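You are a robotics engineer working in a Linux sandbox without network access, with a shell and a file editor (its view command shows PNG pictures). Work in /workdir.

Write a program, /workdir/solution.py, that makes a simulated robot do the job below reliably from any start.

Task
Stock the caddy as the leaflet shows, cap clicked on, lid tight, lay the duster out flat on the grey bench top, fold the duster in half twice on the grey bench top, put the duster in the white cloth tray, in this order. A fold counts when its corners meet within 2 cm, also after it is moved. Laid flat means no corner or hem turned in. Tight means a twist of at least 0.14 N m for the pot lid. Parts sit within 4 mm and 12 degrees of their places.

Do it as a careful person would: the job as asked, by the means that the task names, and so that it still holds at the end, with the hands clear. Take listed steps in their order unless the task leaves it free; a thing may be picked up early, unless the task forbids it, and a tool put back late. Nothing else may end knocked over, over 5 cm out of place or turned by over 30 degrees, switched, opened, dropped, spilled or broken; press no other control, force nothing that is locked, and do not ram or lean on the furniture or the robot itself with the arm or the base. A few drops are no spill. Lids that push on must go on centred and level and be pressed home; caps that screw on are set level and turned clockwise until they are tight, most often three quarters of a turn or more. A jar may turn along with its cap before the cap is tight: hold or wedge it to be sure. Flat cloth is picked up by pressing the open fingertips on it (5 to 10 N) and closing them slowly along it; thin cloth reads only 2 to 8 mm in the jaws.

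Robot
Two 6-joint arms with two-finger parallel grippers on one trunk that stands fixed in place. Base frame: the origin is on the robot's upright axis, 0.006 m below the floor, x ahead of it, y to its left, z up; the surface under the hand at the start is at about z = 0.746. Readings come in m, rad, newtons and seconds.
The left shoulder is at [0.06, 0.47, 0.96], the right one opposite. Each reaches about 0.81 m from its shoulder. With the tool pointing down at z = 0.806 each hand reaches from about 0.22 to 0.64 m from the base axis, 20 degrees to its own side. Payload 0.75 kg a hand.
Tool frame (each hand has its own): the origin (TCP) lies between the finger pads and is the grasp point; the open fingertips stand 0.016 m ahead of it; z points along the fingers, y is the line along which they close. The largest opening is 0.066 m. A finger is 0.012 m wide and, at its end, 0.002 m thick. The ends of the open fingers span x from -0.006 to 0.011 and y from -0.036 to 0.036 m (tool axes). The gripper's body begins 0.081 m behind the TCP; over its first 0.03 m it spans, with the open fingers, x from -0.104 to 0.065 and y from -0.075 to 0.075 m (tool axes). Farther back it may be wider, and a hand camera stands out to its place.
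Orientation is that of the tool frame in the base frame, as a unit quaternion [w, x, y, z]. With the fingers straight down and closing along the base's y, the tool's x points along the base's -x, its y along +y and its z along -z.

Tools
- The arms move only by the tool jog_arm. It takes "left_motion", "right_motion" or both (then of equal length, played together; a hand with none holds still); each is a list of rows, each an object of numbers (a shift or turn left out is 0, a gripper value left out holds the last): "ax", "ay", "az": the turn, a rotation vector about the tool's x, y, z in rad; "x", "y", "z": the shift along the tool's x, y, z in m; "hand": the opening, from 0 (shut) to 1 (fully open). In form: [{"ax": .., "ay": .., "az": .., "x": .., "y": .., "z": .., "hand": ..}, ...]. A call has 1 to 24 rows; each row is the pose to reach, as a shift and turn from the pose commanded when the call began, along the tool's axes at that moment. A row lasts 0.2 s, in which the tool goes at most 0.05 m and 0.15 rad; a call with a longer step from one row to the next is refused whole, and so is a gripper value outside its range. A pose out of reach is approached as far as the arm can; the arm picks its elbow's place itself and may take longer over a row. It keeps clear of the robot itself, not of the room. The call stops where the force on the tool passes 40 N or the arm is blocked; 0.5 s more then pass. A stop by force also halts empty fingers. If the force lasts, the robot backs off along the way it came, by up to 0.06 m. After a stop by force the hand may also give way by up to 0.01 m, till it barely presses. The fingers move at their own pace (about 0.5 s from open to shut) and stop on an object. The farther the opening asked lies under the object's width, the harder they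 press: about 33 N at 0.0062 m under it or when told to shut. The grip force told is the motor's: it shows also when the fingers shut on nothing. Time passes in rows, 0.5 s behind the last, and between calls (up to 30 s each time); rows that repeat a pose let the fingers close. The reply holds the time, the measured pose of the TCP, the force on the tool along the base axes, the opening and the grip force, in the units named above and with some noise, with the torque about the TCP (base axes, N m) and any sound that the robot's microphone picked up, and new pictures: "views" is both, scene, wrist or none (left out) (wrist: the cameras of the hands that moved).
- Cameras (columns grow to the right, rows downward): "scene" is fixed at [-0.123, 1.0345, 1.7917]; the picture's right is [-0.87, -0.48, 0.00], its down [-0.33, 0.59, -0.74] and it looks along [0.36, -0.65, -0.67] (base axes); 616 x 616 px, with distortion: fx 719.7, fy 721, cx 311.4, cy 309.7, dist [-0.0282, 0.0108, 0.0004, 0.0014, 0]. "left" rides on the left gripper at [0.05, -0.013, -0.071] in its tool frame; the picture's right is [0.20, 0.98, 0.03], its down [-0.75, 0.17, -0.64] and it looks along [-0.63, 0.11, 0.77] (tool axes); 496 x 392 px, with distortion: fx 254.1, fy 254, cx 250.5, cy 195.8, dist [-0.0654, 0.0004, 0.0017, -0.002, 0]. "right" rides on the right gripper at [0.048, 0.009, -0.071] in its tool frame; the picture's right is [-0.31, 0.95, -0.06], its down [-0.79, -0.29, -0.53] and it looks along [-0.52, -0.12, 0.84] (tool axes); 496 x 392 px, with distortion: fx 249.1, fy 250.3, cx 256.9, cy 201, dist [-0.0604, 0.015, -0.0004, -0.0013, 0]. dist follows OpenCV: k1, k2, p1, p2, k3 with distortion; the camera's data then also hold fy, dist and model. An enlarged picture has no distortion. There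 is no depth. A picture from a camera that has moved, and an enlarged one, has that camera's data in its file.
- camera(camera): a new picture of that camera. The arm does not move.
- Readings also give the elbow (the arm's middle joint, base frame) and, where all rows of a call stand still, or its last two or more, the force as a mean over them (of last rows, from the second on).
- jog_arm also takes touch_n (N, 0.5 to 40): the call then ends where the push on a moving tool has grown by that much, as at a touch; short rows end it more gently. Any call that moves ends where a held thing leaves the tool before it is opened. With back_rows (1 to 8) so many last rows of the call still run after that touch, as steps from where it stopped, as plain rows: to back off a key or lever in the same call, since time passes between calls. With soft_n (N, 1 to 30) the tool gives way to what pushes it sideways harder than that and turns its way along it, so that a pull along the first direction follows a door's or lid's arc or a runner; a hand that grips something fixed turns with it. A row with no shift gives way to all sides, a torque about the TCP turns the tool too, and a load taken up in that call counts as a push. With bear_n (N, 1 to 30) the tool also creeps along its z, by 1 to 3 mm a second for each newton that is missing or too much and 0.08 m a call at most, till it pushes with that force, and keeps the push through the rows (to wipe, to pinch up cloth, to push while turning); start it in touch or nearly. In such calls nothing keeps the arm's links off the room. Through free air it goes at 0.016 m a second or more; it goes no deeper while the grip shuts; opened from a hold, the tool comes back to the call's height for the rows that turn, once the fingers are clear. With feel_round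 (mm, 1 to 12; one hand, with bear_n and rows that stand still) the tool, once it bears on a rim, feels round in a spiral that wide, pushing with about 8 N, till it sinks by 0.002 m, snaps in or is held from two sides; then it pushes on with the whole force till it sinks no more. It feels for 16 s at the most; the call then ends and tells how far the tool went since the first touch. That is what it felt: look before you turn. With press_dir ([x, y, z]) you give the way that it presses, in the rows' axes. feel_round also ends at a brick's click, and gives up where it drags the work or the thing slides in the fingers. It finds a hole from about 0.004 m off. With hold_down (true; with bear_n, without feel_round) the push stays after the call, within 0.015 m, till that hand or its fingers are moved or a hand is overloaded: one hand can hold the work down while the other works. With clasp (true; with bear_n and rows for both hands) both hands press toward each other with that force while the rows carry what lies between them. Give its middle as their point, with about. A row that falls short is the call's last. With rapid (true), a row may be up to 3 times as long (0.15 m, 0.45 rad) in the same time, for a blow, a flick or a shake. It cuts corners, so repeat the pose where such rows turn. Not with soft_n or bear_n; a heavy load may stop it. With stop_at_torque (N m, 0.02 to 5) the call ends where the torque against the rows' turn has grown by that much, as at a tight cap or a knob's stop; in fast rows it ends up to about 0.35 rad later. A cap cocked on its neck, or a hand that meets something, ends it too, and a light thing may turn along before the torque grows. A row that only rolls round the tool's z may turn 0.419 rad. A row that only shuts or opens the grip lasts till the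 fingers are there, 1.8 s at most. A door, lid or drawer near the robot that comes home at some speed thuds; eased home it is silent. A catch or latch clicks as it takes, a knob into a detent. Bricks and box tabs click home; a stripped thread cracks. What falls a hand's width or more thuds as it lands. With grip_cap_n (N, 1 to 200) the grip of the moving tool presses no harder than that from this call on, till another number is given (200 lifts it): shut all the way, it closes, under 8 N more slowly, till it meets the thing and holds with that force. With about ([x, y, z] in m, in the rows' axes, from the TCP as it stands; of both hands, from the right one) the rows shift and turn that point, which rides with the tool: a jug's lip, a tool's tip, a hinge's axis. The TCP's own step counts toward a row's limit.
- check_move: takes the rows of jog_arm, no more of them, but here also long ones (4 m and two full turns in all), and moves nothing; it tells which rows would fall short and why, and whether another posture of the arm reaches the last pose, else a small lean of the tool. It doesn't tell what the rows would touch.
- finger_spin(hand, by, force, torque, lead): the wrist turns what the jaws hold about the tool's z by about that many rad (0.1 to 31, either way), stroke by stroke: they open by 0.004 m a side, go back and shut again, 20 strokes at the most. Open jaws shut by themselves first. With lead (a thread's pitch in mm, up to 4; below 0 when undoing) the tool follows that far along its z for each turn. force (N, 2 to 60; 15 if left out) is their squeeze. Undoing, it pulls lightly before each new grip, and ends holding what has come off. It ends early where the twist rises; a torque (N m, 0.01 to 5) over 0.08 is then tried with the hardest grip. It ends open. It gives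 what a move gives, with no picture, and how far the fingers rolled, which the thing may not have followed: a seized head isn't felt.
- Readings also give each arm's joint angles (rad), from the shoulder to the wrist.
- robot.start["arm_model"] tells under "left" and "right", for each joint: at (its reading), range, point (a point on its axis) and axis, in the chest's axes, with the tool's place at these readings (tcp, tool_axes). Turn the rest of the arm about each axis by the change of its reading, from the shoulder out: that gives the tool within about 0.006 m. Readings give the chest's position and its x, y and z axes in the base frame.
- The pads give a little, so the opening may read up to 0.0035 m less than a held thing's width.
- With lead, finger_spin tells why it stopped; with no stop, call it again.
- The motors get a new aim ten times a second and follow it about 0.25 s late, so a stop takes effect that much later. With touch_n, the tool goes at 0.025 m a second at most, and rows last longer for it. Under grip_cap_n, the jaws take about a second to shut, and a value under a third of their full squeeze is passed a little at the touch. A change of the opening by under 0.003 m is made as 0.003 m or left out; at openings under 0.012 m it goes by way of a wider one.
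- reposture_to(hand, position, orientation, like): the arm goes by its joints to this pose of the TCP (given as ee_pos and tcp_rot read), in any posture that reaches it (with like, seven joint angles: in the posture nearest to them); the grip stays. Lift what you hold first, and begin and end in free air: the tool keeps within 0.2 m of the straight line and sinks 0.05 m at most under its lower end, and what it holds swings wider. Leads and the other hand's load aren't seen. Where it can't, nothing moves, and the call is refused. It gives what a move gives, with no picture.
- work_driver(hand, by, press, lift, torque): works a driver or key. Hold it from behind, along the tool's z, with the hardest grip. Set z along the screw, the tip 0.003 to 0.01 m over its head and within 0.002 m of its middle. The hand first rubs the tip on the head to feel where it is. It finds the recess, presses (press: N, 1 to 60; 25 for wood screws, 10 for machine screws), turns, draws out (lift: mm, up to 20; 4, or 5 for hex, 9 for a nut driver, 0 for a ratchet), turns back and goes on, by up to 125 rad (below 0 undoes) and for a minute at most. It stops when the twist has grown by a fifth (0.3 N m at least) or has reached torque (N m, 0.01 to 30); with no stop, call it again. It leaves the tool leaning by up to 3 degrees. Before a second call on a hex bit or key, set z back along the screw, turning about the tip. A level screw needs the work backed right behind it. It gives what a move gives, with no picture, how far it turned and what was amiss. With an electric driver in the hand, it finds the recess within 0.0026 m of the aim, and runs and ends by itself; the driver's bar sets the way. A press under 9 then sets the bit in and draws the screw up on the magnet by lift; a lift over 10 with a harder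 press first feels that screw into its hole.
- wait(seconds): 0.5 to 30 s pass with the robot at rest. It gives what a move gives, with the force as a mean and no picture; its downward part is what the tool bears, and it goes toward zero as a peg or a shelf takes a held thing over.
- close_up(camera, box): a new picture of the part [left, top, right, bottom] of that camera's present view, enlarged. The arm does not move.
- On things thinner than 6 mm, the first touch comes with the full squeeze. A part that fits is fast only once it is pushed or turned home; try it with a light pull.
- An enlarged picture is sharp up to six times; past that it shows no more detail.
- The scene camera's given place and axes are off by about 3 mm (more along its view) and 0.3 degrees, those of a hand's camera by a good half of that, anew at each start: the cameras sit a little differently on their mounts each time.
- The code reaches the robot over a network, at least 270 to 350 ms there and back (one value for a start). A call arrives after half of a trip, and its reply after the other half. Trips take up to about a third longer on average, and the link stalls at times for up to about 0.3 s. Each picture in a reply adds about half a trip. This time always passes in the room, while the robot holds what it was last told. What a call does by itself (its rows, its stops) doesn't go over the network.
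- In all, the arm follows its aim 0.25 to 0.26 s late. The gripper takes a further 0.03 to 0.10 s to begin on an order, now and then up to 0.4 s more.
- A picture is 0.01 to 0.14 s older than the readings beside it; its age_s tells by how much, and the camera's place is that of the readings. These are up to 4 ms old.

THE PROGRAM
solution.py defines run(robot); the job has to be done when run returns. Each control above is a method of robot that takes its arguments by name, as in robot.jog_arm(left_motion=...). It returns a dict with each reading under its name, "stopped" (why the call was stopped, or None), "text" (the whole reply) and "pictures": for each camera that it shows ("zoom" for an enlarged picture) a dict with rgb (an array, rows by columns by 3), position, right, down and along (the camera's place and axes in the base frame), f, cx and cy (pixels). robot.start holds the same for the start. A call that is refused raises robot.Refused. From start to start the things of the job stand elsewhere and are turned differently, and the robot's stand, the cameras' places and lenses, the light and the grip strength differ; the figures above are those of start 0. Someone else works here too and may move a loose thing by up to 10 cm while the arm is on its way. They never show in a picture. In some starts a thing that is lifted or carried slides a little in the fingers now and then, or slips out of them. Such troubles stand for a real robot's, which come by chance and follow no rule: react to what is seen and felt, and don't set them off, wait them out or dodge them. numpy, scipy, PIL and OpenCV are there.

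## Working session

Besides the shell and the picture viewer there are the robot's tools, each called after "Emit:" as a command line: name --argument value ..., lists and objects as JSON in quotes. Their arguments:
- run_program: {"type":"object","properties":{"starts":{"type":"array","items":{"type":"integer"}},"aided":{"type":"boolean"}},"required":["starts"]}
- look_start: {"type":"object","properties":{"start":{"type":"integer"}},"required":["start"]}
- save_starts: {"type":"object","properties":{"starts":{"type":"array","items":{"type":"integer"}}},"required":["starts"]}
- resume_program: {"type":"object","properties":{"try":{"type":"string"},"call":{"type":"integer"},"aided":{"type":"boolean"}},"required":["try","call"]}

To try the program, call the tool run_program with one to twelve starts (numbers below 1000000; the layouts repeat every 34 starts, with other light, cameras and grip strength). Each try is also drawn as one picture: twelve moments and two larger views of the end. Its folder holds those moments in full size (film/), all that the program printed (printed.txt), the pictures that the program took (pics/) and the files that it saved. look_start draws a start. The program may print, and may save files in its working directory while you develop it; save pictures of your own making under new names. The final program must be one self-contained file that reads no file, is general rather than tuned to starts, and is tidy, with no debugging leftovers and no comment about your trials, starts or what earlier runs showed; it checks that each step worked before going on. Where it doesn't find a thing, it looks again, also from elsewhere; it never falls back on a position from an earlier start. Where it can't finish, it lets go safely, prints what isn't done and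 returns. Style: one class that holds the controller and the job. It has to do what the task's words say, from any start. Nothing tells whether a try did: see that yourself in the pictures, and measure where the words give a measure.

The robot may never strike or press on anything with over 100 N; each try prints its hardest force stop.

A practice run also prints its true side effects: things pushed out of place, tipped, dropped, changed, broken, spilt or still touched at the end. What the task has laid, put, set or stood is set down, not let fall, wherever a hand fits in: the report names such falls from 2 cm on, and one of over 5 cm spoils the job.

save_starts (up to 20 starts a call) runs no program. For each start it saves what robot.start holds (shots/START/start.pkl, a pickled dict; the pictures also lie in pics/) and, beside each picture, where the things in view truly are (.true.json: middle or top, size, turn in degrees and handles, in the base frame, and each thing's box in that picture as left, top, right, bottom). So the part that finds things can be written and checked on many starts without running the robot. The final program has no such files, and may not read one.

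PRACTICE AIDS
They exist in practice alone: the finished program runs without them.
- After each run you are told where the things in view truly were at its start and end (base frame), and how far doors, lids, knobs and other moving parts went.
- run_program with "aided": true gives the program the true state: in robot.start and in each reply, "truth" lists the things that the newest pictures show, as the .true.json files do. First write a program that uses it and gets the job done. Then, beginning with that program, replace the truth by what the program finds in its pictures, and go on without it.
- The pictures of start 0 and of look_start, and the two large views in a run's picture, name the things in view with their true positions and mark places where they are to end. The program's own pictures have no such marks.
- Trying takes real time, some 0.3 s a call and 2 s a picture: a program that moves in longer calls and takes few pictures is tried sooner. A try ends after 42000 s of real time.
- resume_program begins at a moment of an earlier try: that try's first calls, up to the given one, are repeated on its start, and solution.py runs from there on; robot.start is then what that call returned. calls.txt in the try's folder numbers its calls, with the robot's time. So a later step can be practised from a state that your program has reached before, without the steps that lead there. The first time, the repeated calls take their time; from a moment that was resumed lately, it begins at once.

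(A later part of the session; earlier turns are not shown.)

View /workdir/tmp/o.png

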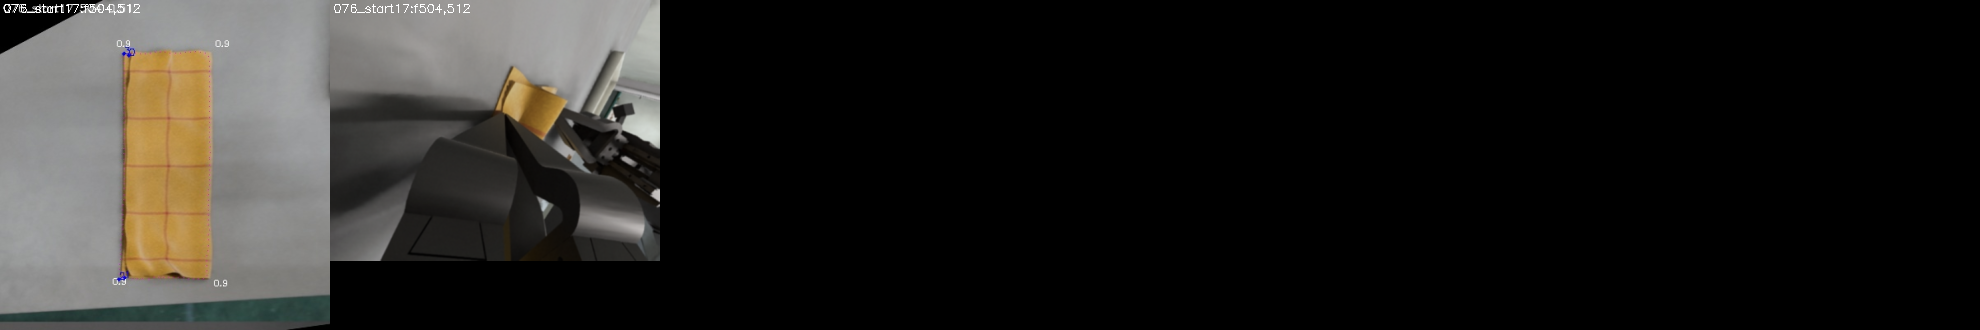

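```bash
cd /workdir && wc -l src/*.py && cat src/70_cloth.py
```

```text
   285 src/10_head.py
   433 src/20_vision.py
   185 src/30_control.py
    86 src/35_plan.py
   234 src/40_look.py
   187 src/50_find.py
   488 src/60_stock.py
   514 src/70_cloth.py
    78 src/90_job.py
  2490 total

    # ------------------------------------------------------------ room for the duster

    def towing(self, name, shift):
        """How to tow the caddy by the can or the pot's lid: (tool pose, opening) or None."""
        hand, here, skip = self.stocker, self.place["caddy"], (name, SEATS[name][0])
        holds = [self.best_hold(hand, (name, grip_of(TOW_AT[name], lean)), skip) for lean in LEANS]
        self.move_caddy(shifted(here, shift))
        options = [(ease + later - 0.5 * np.arccos(-tool[2, 2]), tool, width) for ease, tool, width in filter(None, holds)
                   for later in [self.ease(hand, shifted(tool, shift), width, skip)] if later is not None
                   and np.abs(self.posture(hand, tool) - self.posture(hand, shifted(tool, shift))).max() < 1.3]
        self.move_caddy(here)
        return max(options, key=lambda option: option[0])[1:] if options else None

    def tow_caddy(self, name, shift, tool, width):
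        hand, before = self.stocker, self.seat(name)[:3, 3]
        self.travel(hand, self.posture(hand, shifted(tool, 0.085 * UP)), width)
        self.track_caddy(self.look(hand, self.caddy_corners()))
        tool = shifted(tool, self.seat(name)[:3, 3] - before)
        self.approach(hand, tool, (0.01, 0.0))
        self.close_on(hand, name, self.seat(name))
        self.held[hand] = None
        self.lost["caddy"] = self.place["caddy"][:3, 3]
        self.slide(hand, shifted(tool, shift), 0.01, touching=True)
        self.note('towed', name, shift, (self.tool(hand) - shifted(tool, shift))[:3, 3] * 1000, self.force(hand))  #D
        self.move_caddy(shifted(self.place["caddy"], shift))
        self.slide(hand, self.tool(hand), touching=True)
        self.set_jaws(hand, width)
        self.slide(hand, shifted(self.tool(hand), 0.09 * UP))
        self.refind_caddy()
        del self.lost["caddy"]
        self.note('   now', self.place["caddy"][:3, 3], [(n, self.true(n)['centre'][2], self.true(n)['tilt'], self.true(n)['yaw']) for n in ('can', 'oil', 'cap', 'lid', 'pot', 'caddy') if self.true(n)])  #D

    def clear_site(self):
        """Choose where the duster is to lie flat, and draw the caddy aside if it is in the way."""
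        ring = np.vstack([even_ring(box_corners(part * DUSTER_SIZE)[:4], 0.0447) for part in (1.0, 0.4)])
        sites = np.array([pose(about_z(yaw), spot) for yaw in np.arange(-3, 4) * 0.1
                          for spot in level_grid(np.array([0.44, -0.02, self.level]), 0.15, 0.015).reshape(-1, 3)])
        rims = ring @ sites[:, :3, :3].transpose(0, 2, 1) + sites[:, None, :3, 3]

        def room(name, frame, enough):
            gaps = distance_to(name, frame, rims.reshape(-1, 3) + 0.003 * UP).reshape(len(sites), -1)
            return -np.maximum(enough - gaps.min(1), 0) ** 2

        reach = np.max([length(flat(sites[:, :3, 3] + sites[:, :3, :3] @ [0.11, -0.145 * SENSE[hand], 0] - SHOULDER[hand]))
                        for hand in HANDS], 0)
        merit = (sum(room(name, self.place[name], 0.07) for name in ("tray", "rest", "leaflet") if name in self.place)
                 - np.maximum(0.06 - self.bench_margin(rims).min(1), 0) ** 2 - 0.5 * np.maximum(reach - 0.58, 0) ** 2)
        caddy, options = self.place["caddy"], []
        for name, far, way in [("can", 0.0, 0.0), *itertools.product(TOW_AT, np.arange(0.04, 0.33, 0.04), np.arange(-3, 4) * 0.15)]:
            hole = np.r_[HOLES[SEATS[name][0]][:2], 0]
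            shift = far * np.sign(hole[0]) * heading(bearing(caddy[:, 0]) + way)
            ends = [shifted(caddy, shift) @ hinge(about_z(swerve), hole) for swerve in (0.0, way - hole[1] / hole[0])]
            edge = np.vstack([even_ring(self.caddy_corners(end)[:4], 0.02) for end in ends])
            if not far or (self.bench_margin(edge).min() > 0.02 and all(
                    distance_to(name, self.place[name], edge).min() > 0.025 for name in ("leaflet", "tray", "rest") if name in self.place)):
                total = merit + 0.6 * room("caddy", shifted(caddy, shift), 0.12)
                options.append((total.max() - 0.0006 * (far > 0) - 0.003 * far - 0.0008 * abs(way), name, shift, sites[total.argmax()]))
        for score, name, shift, self.site in sorted(options, key=lambda option: -option[0]):
            self.note('site', score * 1e3, shift, self.site[:3, 3], bearing(self.site[:, 0]))  #D
            if not shift.any():
                break
            towing = self.towing(name, shift)
            if towing:
                return self.tow_caddy(name, shift, *towing)

    # ------------------------------------------------------------ handling cloth

    def cloth_share(self, view, spots):
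        """How much like the duster some places on the bench look."""
        pixels = project(view, spots)
        share = sample(tint(view, "cloth"), pixels)
        for name in ("rest", "oil", "rod", "brush"):
            if name in self.place:
                hull = cv2.convexHull(project(view, self.extent(name, margin=0.004)).clip(-9999, 9999).astype(np.int32))
                share *= sample(cv2.fillConvexPoly(np.ones(view["size"][::-1], np.float32), hull, 0), pixels)
        return share * ~self.on_leaflet(view, spots.reshape(-1, 3)).reshape(share.shape)

    def see_duster(self):
        """The duster's rim on the bench: what both the scene camera and the right hand's camera see covered."""
        for half in (0.27, 0.27, 0.45, 0.3):
            centre = self.place["duster"][:3, 3]
            grid, aside = level_grid(centre + 0.002 * UP, half, 0.0015), centre - 0.09 * EY
            self.park(level_grid(centre, 0.22, 0.04).reshape(-1, 3),
                      self.outlook("right", aside, 0.4, np.pi / 2 - bearing(aside - SHOULDER["right"])))
            view, second = self.look("scene", centre + half * heading(np.arange(12) * np.pi / 6)), self.look("right")
            bare = cv2.erode(ramp(second["hsv"][..., 2], 0.55, 0.7), np.ones((5, 5))) * (1 - tint(second, "cloth"))
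            share = np.minimum(self.cloth_share(view, grid), 1 - sample(bare, project(second, grid)))
            mask = (cv2.GaussianBlur(share, (0, 0), 1) > 0.5).astype(np.uint8)
            for step in (cv2.MORPH_CLOSE, cv2.MORPH_OPEN):
                mask = cv2.morphologyEx(mask, step, np.ones((5, 5) if step == cv2.MORPH_CLOSE else (3, 3)))
            contour = max(cv2.findContours(mask, cv2.RETR_EXTERNAL, cv2.CHAIN_APPROX_NONE)[0], key=cv2.contourArea, default=None)
            if contour is None or cv2.contourArea(contour) < 3000:
                continue
            rim = even_ring(ndimage.gaussian_filter1d(grid[contour[:, 0, 1], contour[:, 0, 0]], 1, axis=0, mode="wrap"))
            rim = rim - 0.002 * UP
            self.place["duster"] = pose(self.place["duster"][:3, :3], (rim.min(0) + rim.max(0)) / 2)
            if in_picture(view, project(view, rim), 5).all() and np.abs(rim - centre).max() < half - 0.005:
                self.cloth_note(view, rim)  #D
                return rim
        raise RuntimeError("the duster was not found")

    def tips(self, hand):
        """The pose of the fingertips."""
        return self.tool(hand) @ pose(np.eye(3), TIPS)

    def sweep(self, stops, step=0.02, widths=None, touching=True):
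        """Move the fingertips of one or both hands, in step, through some poses."""
        stops = [{hand: self.tips(hand) for hand in stops[0]}, *stops]
        moves = np.array([[six_of(inverse(a[hand]) @ b[hand]) for hand in a] for a, b in zip(stops, stops[1:])])
        rows = np.r_[0, np.cumsum(np.maximum(length(moves[..., :3]) / 0.12, length(moves[..., 3:]) / step).max(1) + 1e-6)]
        paths = {hand: [] for hand in stops[0]}
        for part, hand in itertools.product(np.interp(self.eased(rows[-1]) * rows[-1], rows, range(len(rows))), paths):
            index = min(int(part), len(moves) - 1)
            frame = between(stops[index][hand], stops[index + 1][hand], part - index)
            paths[hand].append(self.posture(hand, self.within_reach(hand, frame[:3, :3], frame[:3, 3])))
        self.follow(paths, widths, touching)

    def stance(self, hand, spot, across, moves=(), wall=None):
        """The best pose of fingertips that stand level round a spot, close along a way and can make some moves.

        A wall is a frame whose x-z plane the hand must not cross.  Gives (merit, pose) or None.
        """
        options = []
        for flip, lean in itertools.product((-1, 1), np.arange(-6, 7) * 0.14):
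            tips = pose(pointing_down(bearing(across) + flip * np.pi / 2, lean), spot)
            tools = [move @ tips @ pose(np.eye(3), -TIPS) for move in (np.eye(4), *moves)]
            if wall is not None and max((SENSE[hand] * carry(inverse(wall) @ tool, hand_points(0.02))[:, 1]).max()
                                        for tool in tools) > -0.006:
                continue
            eases = [self.ease(hand, tool, 0.05, ()) for tool in tools]
            if None not in eases and np.ptp([self.posture(hand, tool) for tool in tools], axis=0).max() < 2.6:
                options.append((np.mean(eases) - 0.6 * abs(lean) - 0.3 * SENSE[hand] * tips[1, 0], tips))
        return max(options, key=lambda option: option[0], default=None)

    def either_stance(self, spot, across, moves=()):
        """The better hand's stance round a spot."""
        options = [(*stance, hand) for hand in HANDS for stance in [self.stance(hand, spot, across, moves)] if stance]
        if not options:
            raise RuntimeError("the duster is out of reach")
        _, tips, hand = max(options, key=lambda option: option[0])
        return {hand: tips}

    def press(self, rows, widths, force):
        """Take the fingertips through rows of stances and openings while they bear on the bench."""
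        aims = {}
        for hand in rows[0]:
            path = [self.posture(hand, stances[hand] @ pose(np.eye(3), -TIPS)) for stances in rows]
            aims[hand] = self.lead(hand, path) + [self.strain(hand, q, force * ramp(i, -1, 1)) for i, q in enumerate(path)]
        self.play(aims, dict.fromkeys(aims, widths))

    def stroke(self, stances, widths, force, outward=None):
        """Move the fingertips along the cloth: both alike, or the outward one while the other stays."""
        self.press([self.raised(stances, 0.0, outward, width / 2) for width in widths], widths, force)

    def holds_cloth(self, hand):
        return 0.0008 < self.width(hand) < 0.02

    def check_hold(self, hands):
        if not all(map(self.holds_cloth, hands)):
            raise RuntimeError("the duster slipped out of the fingers")

    @staticmethod
    def raised(stances, height, moves=None, part=1.0):
        return {hand: shifted(tips, height * UP + part * (moves or {}).get(hand, 0.0)) for hand, tips in stances.items()}

    def hover_over(self, stances, width):
        goals = {hand: self.posture(hand, self.within_reach(hand, tips[:3, :3], tips[:3, 3])) for hand, tips in stances.items()}
        if len(goals) == 1:
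            return self.travel(*goals.popitem(), width)
        self.follow({hand: self.route(hand, q) for hand, q in goals.items()}, dict.fromkeys(goals, width))

    def take_aim(self, stances, rim):
        """Come over some stances and correct them by how each hand's own camera sees the duster's rim."""
        self.hover_over(self.raised(stances, 0.03, {hand: tips[:3, 2] for hand, tips in stances.items()}, -0.1), OPENING)
        edges, aimed = [(rim[::2] + 0.002 * UP, unit(np.roll(rim, -3, 0) - np.roll(rim, 3, 0))[::2], "cloth")], {}
        for hand, tips in stances.items():
            view = self.look(hand)
            frame = fit_pose([view], lambda eye: edges, np.eye(4), [0, 0, 0, 0.004, 0.004, 0], (0.016, 0.012, 0.008))[0]
            grid = level_grid(tips[:3, 3], 0.012, 0.003)
            self.note('aim', hand, frame[:2, 3] * 1000, sample(tint(view, "cloth"), project(view, grid)).mean()); self.draw(view, lambda eye: edges, frame, 'aim')  #D
            if sample(tint(view, "cloth"), project(view, grid)).mean() < 0.3:
                raise RuntimeError("the duster is not where it was")
            aimed[hand] = frame @ tips
        return aimed

    def touch_down(self, stances, width, height=0.016):
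        self.sweep([self.raised(stances, height)], 0.025, dict.fromkeys(stances, width), False)
        self.sweep([self.raised(stances, 0.002)], 0.008)

    def gather(self, stances, width, force, outward=None):
        """Shut the fingertips along the cloth: from both sides, or from outward to a finger that stays."""
        widths = np.r_[width, np.linspace(width, 0, 8)]
        self.stroke(stances, widths, force, outward)
        if max(map(self.width, stances)) > 0.012:
            self.press([stances] * 2, 0.0, force)
        self.press([self.raised(stances, 0.004)] * 2, 0.0, 0.0)
        for hand in stances: self.note('pinch', hand, width, force, self.width(hand), self.force(hand), (self.tips(hand) - stances[hand])[:3, 3] * 1000, stances[hand][:2, 3] * 1000, 'lean', np.arccos(-stances[hand][2, 2]))  #D

    def pinch(self, stances, width, force, outward=None, thickness=0.0):
        """Take hold of flat cloth; gather more of it till the fold in the jaws is so thick."""
        empty = stances
        for more in (0.0, 2.0, 4.0):
            self.touch_down(self.raised(empty, 0.0, outward, width / 2), width)
            self.gather(empty, width, force + more, outward)
            empty = {hand: tips for hand, tips in empty.items() if not self.holds_cloth(hand)}
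            if not empty:
                break
            self.stroke(empty, np.linspace(0, width, 5), 2.0, outward)
            width = min(width + 0.006, OPENING)
        self.check_hold(stances)
        for _ in range(2):
            if min(map(self.width, stances)) < thickness:
                self.press(self.raised(stances, 0.014), np.linspace(0, 0.05, 5), 0.0)
                self.gather(stances, 0.05, force)

    def rub(self, stances, frame, goal, width, force):
        """Draw and turn the fingertips, and the cloth under them, along the bench as a frame goes to a goal."""
        step = six_of(inverse(frame) @ goal)
        parts = np.r_[0, 0, self.eased(max(length(step[3:]) / 0.014, length(step[:3]) / 0.09))]
        self.touch_down(stances, width)
        self.press([{hand: between(frame, goal, part) @ inverse(frame) @ tips for hand, tips in stances.items()}
                    for part in parts], width, force)
        self.sweep([self.raised({hand: self.tips(hand) for hand in stances}, 0.07)], touching=False)

    # ------------------------------------------------------------ spreading

    def site_corner(self, hand, side, inset=0.0):
        """A corner of the site: side is -1 for the near edge and 1 for the far one."""
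< truncated lines 241-294 >
...site[:3, 0], hanging), spot),
                            goal - spot + hanging * 0.2 * (UP - side * self.site[:3, 0])) for hanging in (0, 1)])
            self.note('hem', score, side, first[0][:2], first[3], second[0][:2], second[3], [bool(s) for s in stances.values()])  #D
            if all(stances.values()):
                return {hand: stance[1] for hand, stance in stances.items()}, outward, side
        return None

    def span(self):
        return length(self.tips("left")[:3, 3] - self.tips("right")[:3, 3])

    def hem_poses(self, site, span, back, height, hanging, twist=0.0):
        """The poses of fingertips that hold a hem so far back from its place on a site, and so high."""
        poses, (stances, outward, side) = {}, self.hem
        for hand in HANDS:
            spot = carry(site, [-side * (V.get('inset', HEM_INSET) + back), -SENSE[hand] * span / 2, height])
            for part in np.linspace(hanging, 0, 8):
                poses[hand] = pose(self.corner_hold(hand, stances[hand], outward[hand], side * site[:3, 0], part, twist), spot)
                q = self.posture(hand, self.within_reach(hand, poses[hand][:3, :3], spot))
                if self.clearance(hand, q, 0.0, ("duster", "bench")) > 0.012:
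                    break
            if part < hanging: self.note('   less hanging', hand, back, height, hanging, part)  #D
        return poses

    def hang(self, rim, stances, outward, side, site, drop):
        """Lift the duster by two corners and stretch the hem between them; gives the span of the hands."""
        self.hem, ways = (stances, outward, side), {hand: V.get("ov", 1.2) * way for hand, way in outward.items()}
        self.pinch(self.raised(self.take_aim(stances, rim), 0.0, ways, -V.get("w", 0.036) / 2), V.get("w", 0.036), V.get("fh", 4.5), ways)
        self.snap('pinched', self.tips('left')[:3, 3] - 0.04 * EY, (0.2, 0.2, 0.02))  #D
        span, reached = self.span() - 0.01, 0.0
        self.place["duster"] = self.site
        self.sweep([self.raised({hand: self.tips(hand) for hand in HANDS}, 0.08),
                    self.hem_poses(site, span, 0.14, drop + 0.06, 1, -0.15)], 0.025)
        while span < 0.4 and self.span() > reached + 0.009:
            self.check_hold(HANDS)
            span, reached = span + 0.018, self.span()
            self.sweep([self.hem_poses(site, span, 0.14, drop + 0.06, 1, -0.15)])
        self.note('   span', self.span(), self.force('left'), self.force('right'))  #D
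        self.snap('hanging', self.site[:3, 3], (0.2, 0.3, drop + 0.07))  #D
        return self.span()

    def lay_hem(self, site, span, stops):
        """Bring the held hem by way of some stops to its place on a site, and stroke its corners out."""
        stops = [*stops, (0.025, 0.055, 0.6, 0.18), (0.004, 0.025, 0.35, 0.15), (0.0, 0.004, 0)]
        self.sweep([self.hem_poses(site, span, *stop) for stop in stops], 0.016)
        self.check_hold(HANDS)
        self.snap('down', site[:3, 3], (0.2, span + 0.1, 0.02))  #D
        ends, side = self.hem_poses(site, span, 0.0, 0.0, 0), self.hem[2]
        ways = {hand: unit(side * site[:3, 0] - SENSE[hand] * site[:3, 1]) for hand in HANDS}
        self.stroke(ends, np.r_[0, np.linspace(0, 0.042, 7), 0.042], 3.0, ways)
        self.sweep([self.raised(ends, 0.07, ways, 0.021)], touching=False)

    @staticmethod
    def lies_square(rim, size, slack, dent):
        """Whether a rim is that of a rectangle of this size, with no corner or side dented."""
        box = rim_box(rim)
        misfit = length(np.roll(box, -1, 0) - box) - np.tile(size, 2)
        return (slack[0] < misfit.min() and misfit.max() < slack[1]
                and length(even_ring(box)[:, None] - rim).min(1).max() < dent)

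    def spread_duster(self):
        hangs = 0
        for _ in range(8):
            rim = self.see_duster()
            self.mark('seen')  #D
            if self.lies_square(rim, DUSTER_SIZE[1::-1], (-0.011, 0.02), 0.013) or hangs == 4:
                return rim
            grips = self.hem_grips(rim)
            if grips:
                site = shifted(self.site, grips[2] * DUSTER_SIZE[0] / 2 * self.site[:3, 0])
                self.lay_hem(site, self.hang(rim, *grips, site, DUSTER_SIZE[0] - HEM_INSET), [
                    (0.31, 0.28, 1, -0.15), (0.25, 0.225, 1, -0.15), (0.17, 0.16, 1), (0.09, 0.08, 0.85, 0.18)])
                hangs += 1
            else:
                self.pull_out(rim)
        raise RuntimeError("the duster doesn't lie flat")

    # ------------------------------------------------------------ folding

    @staticmethod
    def frame_of(rim, way):
        """The middle of an oblong rim, with x along the sides that are nearest to a way."""
        box = rim_box(rim)
        sides = np.roll(box, -1, 0) - box
        along = max(unit(sides - np.roll(sides, 2, 0)), key=lambda side: side @ way)
        return pose(about_z(bearing(along)), box.mean(0))

    @staticmethod
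    def size_of(rim, frame):
        return 2 * np.abs(carry(inverse(frame), rim_box(rim))).mean(0)

    def swivel(self, rim, frame, goal):
        """Slide and turn the folded duster on the bench with both hands, so that a frame on it comes to a goal."""
        moves, stances = [between(frame, goal, part) @ inverse(frame) for part in (0.5, 1.0)], {}
        for hand in HANDS:
            spot = carry(frame, -0.11 * SENSE[hand] * np.sign(frame[1, 0]) * EX)
            options = [self.stance(hand, spot, heading(way), moves) for way in np.arange(4) * np.pi / 4]
            if not any(options):
                raise RuntimeError("the duster is out of reach")
            stances[hand] = max(filter(None, options), key=lambda option: option[0])[1]
        self.take_aim(stances, rim)
        self.place["duster"] = goal
        self.rub(stances, frame, goal, 0.03, 3.0)

    def fold(self, rim, size, site):
        """Hang the duster by its near end, lay the far half down the other way up and the near half back over it.

        The loose edges come to lie at about the given site.
        """
        frame, stances, outward = self.frame_of(rim, site[:3, 0]), {}, {}
        box = carry(inverse(frame), rim_box(rim))
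        for hand in HANDS:
            diagonal = np.array([-1.0, -SENSE[hand], 0.0])
            way = unit(diagonal * [1, V.get("slant", 1), 0])
            spot = box[(box @ diagonal).argmax()] - diagonal * [V.get("ia", 0.0055), V.get("ib", 0.0055), 0] - V.get("w", 0.036) / 2 * way
            outward[hand] = frame[:3, :3] @ way
            stances[hand] = self.stance(hand, carry(frame, spot), outward[hand], [pose(np.eye(3), -0.022 * outward[hand])], frame)
        if not all(stances.values()):
            raise RuntimeError("the duster's corners are out of reach")
        drop = size[0] - HEM_INSET
        span = self.hang(rim, {hand: stance[1] for hand, stance in stances.items()}, outward, -1, site, drop)
        self.sweep([self.hem_poses(site, span, back, height, 1, -0.15) for back, height in [
            (-0.075, drop + 0.04), (-0.015, drop - 0.017), (0.065, drop - 0.082), (drop - 0.1, 0.09)]], 0.016)
        rim = even_ring(box_corners(size)[3::-1]) + [size[0] / 2, 0, 0.002]
        lying = rim[:, 0] < 0.1
        edges = [(rim[lying], unit(np.roll(rim, -1, 0) - np.roll(rim, 1, 0))[lying], "cloth")]
        views = [self.look("scene", carry(site, box_corners((0.25, size[1] + 0.1, 0))))]
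        site, shares, _ = fit_pose(views, lambda eye: edges, site, [0, 0, 0.05, 0.02, 0.015, 0], (0.04, 0.025, 0.012, 0.006))
        self.draw(views[0], lambda eye: edges, site, 'cloth'); self.note('cloth hem', shares, carry(site, box_corners(size * EY)[:2])[:, :2].ravel() * 1000, self.own())  #D
        self.lay_hem(site, span, [(0.66 * drop, 0.11, 1), (0.1, 0.1, 1), (0.06, 0.08, 0.85, 0.18)])
        self.place["duster"] = shifted(site, size[0] / 4 * site[:3, 0])

    @staticmethod
    def side_hold(hand, frame, size, angle, flip, out=0.0, height=0.0):
        """The pose of fingertips that hold a strip by the side of its far end, as that turns over by an angle."""
        inward, (back, depth) = SENSE[hand] * EY, V.get(hand, SIDE_GRIP[hand])
        along = unit(inward + 0.25 * EX)
        rotation = (about_y(-angle) @ turn(-SENSE[hand] * 0.77 * np.cos(angle) * EX)
                    @ np.column_stack([np.cross(flip * UP, along), flip * UP, along]))
        return frame @ pose(rotation, (size[0] / 2 - back) * np.cos(angle) * EX - (size[1] / 2 - depth + out) * inward
                            + (0.002 + height + 0.003 * angle + V.get("H", 0.12) * np.sin(angle)) * UP)

    def fold_over(self, rim):
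        """Take the far end of the once folded duster from both sides and turn it over onto the near end."""
        frame = self.frame_of(rim, EX)
        size, angles, width = self.size_of(rim, frame), np.linspace(0, np.pi, 13), 0.028
        flips = {hand: max((-1, 1), key=lambda flip: min(joint_room(self.posture(
            hand, self.side_hold(hand, frame, size, angle, flip) @ pose(np.eye(3), -TIPS))) for angle in angles)) for hand in HANDS}
        frames = dict.fromkeys(HANDS, frame)

        def holds(angle, out=0.0, height=0.0, hands=HANDS):
            return {hand: self.side_hold(hand, frames[hand], size, angle, flips[hand], out, height) for hand in hands}

        for hand, tips in self.take_aim(holds(0.0), rim).items():
            frames[hand] = tips @ inverse(holds(0.0)[hand]) @ frame
        upper = {hand: flips[hand] * tips[:3, 1] for hand, tips in holds(0.0).items()}
        self.sweep([self.raised(holds(0.0, 0.038, 0.008), 0.0, upper, width / 2)], 0.015, dict.fromkeys(HANDS, width), False)
        self.sweep([self.raised(holds(0.0, out), 0.0, upper, width / 2) for out in (0.03, 0.0)], 0.006)
        self.stroke(holds(0.0), np.r_[np.linspace(width, 0, 6), 0], 0.0, upper)
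        self.look('left'); self.note(' SNAP ', self.own(), [self.width(h) for h in HANDS], [(self.tips(h) - holds(0.0)[h])[:3, 3] * 1000 for h in HANDS])  #D
        self.check_hold(HANDS)
        self.place["duster"] = shifted(frame, -size[0] / 4 * frame[:3, 0])
        self.sweep([holds(angle) for angle in angles[1:10]], 0.014)
        self.snap('mid', self.place["duster"][:3, 3], (0.25, 0.2, 0.1))  #D
        for hand in HANDS: self.look(hand); self.note(' SNAP ')  #D
        self.sweep([holds(angle) for angle in angles[10:]], 0.014)
        self.check_hold(HANDS)
        self.snap('down', self.place["duster"][:3, 3], (0.25, 0.2, 0.03))  #D
        if V.get("pin", 3.0): self.press([holds(np.pi, 0.0, -0.004, ["right"])] * 2, 0.0, V.get("pin", 3.0))
        for hand, opening in zip(HANDS, (V.get("open", 0.014), 0.022)):
            self.play({hand: [self.aim[hand]] * 3}, {hand: opening})
            self.sweep([holds(np.pi, V.get("out", 0.04), 0.004, [hand]), holds(np.pi, 0.08, 0.07, [hand])], 0.012, touching=False)

    def find_tray(self):
        """Take the tray's place and turn from above."""
        if "tray" not in self.place:
            self.locate("tray")
        guess = self.place["tray"]
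        hand, outline = self.nearer_hand(guess[:3, 3]), outline_of("tray")
        views = [self.look("scene", self.extent("tray", margin=0.1))]
        if self.hover(hand, guess[:3, 3], 0.42):
            views.append(self.look(hand))
        centres = level_grid(guess[:3, 3], 0.11, 0.008).reshape(-1, 3)
        guesses = [frame @ pose(about_z(yaw), 0) for view in views for yaw in (0, np.pi / 2)
                   for _, frame in likely_poses(view, outline, centres, np.arange(0, np.pi, 0.08), 0.006)[:1]]
        score, frame = max((polish(views, outline, guess, [0, 0, 0.05, 0.008, 0.008, 0], 0 * UP) for guess in guesses),
                           key=lambda entry: entry[0])
        self.note('tray', score, self.miss('tray', frame), np.degrees(bearing(frame[:, 0])))  #D
        for view in views: self.draw(view, outline, frame, 'tray')  #D
        self.place["tray"] = frame

    def towpath(self, crease, via):
        """The poses of the folded duster's crease as it is towed by way of a place into the middle of the tray."""
        middle = self.place["tray"][:3, 3]
        way = unit(middle - via)
        for _ in range(3):
            stops = np.array([crease[:3, 3], carry(crease, 0.04 * EX), via, middle + DUSTER_SIZE[1] / 4 * way])
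            gone = np.r_[0, np.cumsum(length(np.diff(stops, axis=0)))]
            spots = np.transpose([np.interp(np.linspace(0, gone[-1], 40), gone, column) for column in stops.T])
            poses = [crease]
            for spot in spots[1:]:
                way = unit(spot - carry(poses[-1], -V.get("trail", 0.12) * EX))
                poses.append(pose(about_z(bearing(way)), spot))
        return poses

    def put_away(self, rim):
        """Take the folded duster by its last crease and draw it over the rim into the tray."""
        tray, frame = self.place["tray"], self.frame_of(rim, self.place["duster"][:3, 0])
        hand, crease = self.nearer_hand(tray[:3, 3]), frame @ pose(np.eye(3), self.size_of(rim, frame)[0] / 2 * EX)
        vias = tray[:3, 3] + np.vstack([far * heading(np.arange(48) * np.pi / 24) for far in (0.08, 0.13, 0.18, 0.23)])
        paths = [self.towpath(crease, via) for via in vias
                 if length(flat(via - SHOULDER[hand])) < 0.72 and unit(tray[:3, 3] - via) @ unit(via - crease[:3, 3]) > 0]
        heights = 0.008 + V.get("th", 0.04) * ramp(np.arange(40), -1, 4) * ramp(np.arange(40), 39, 33)
        for path in sorted(paths, key=lambda path: abs(path[-1][:3, 0] @ tray[:3, 1]) + 30 * length(path[20][:3, 3] - path[19][:3, 3])):
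            moves = [shifted(stop, height * UP) @ inverse(crease) for stop, height in zip(path, heights)]
            stance = self.stance(hand, carry(crease, (0.006 - V["tw"]) * EX), crease[:3, 0], [shifted(move, 0.008 * UP) for move in moves[3::4]])
            if stance:
                break
        else:
            raise RuntimeError("the tray is out of reach")
        self.note('tow', path[-1][:3, 0] @ tray[:3, 1], [p[:2, 3] for p in path[::13]], 'lean', np.arccos(-stance[1][2, 2]))  #D
        tips = self.take_aim({hand: stance[1]}, rim)[hand]
        ways, tilted = {hand: crease[:3, 0]}, {hand: pose(turn(V.get("tt", 0.12) * crease[:3, 1]) @ tips[:3, :3], tips[:3, 3] + 0.005 * UP)}
        self.touch_down(self.raised(tilted, 0.002, ways, V["tw"] / 2), V["tw"], 0.025)
        self.gather(tilted, V["tw"], 3.0, ways)
        self.snap('gripped', frame[:3, 3], (0.3, 0.2, 0.04))  #D
        self.place["duster"] = pose(path[-1][:3, :3], tray[:3, 3])
        self.sweep([{hand: move @ shifted(tips, 0.005 * UP)} for move in moves[:28]], 0.016)
        self.snap('towing', self.tips(hand)[:3, 3] - 0.05 * UP, (0.3, 0.35, 0.06))  #D
        self.sweep([{hand: move @ shifted(tips, 0.005 * UP)} for move in moves[28:]], 0.016)
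        self.check_hold([hand])
        self.play({hand: [self.aim[hand]] * 3}, {hand: 0.045})
        self.sweep([self.raised({hand: self.tips(hand)}, 0.08)], touching=False)
```

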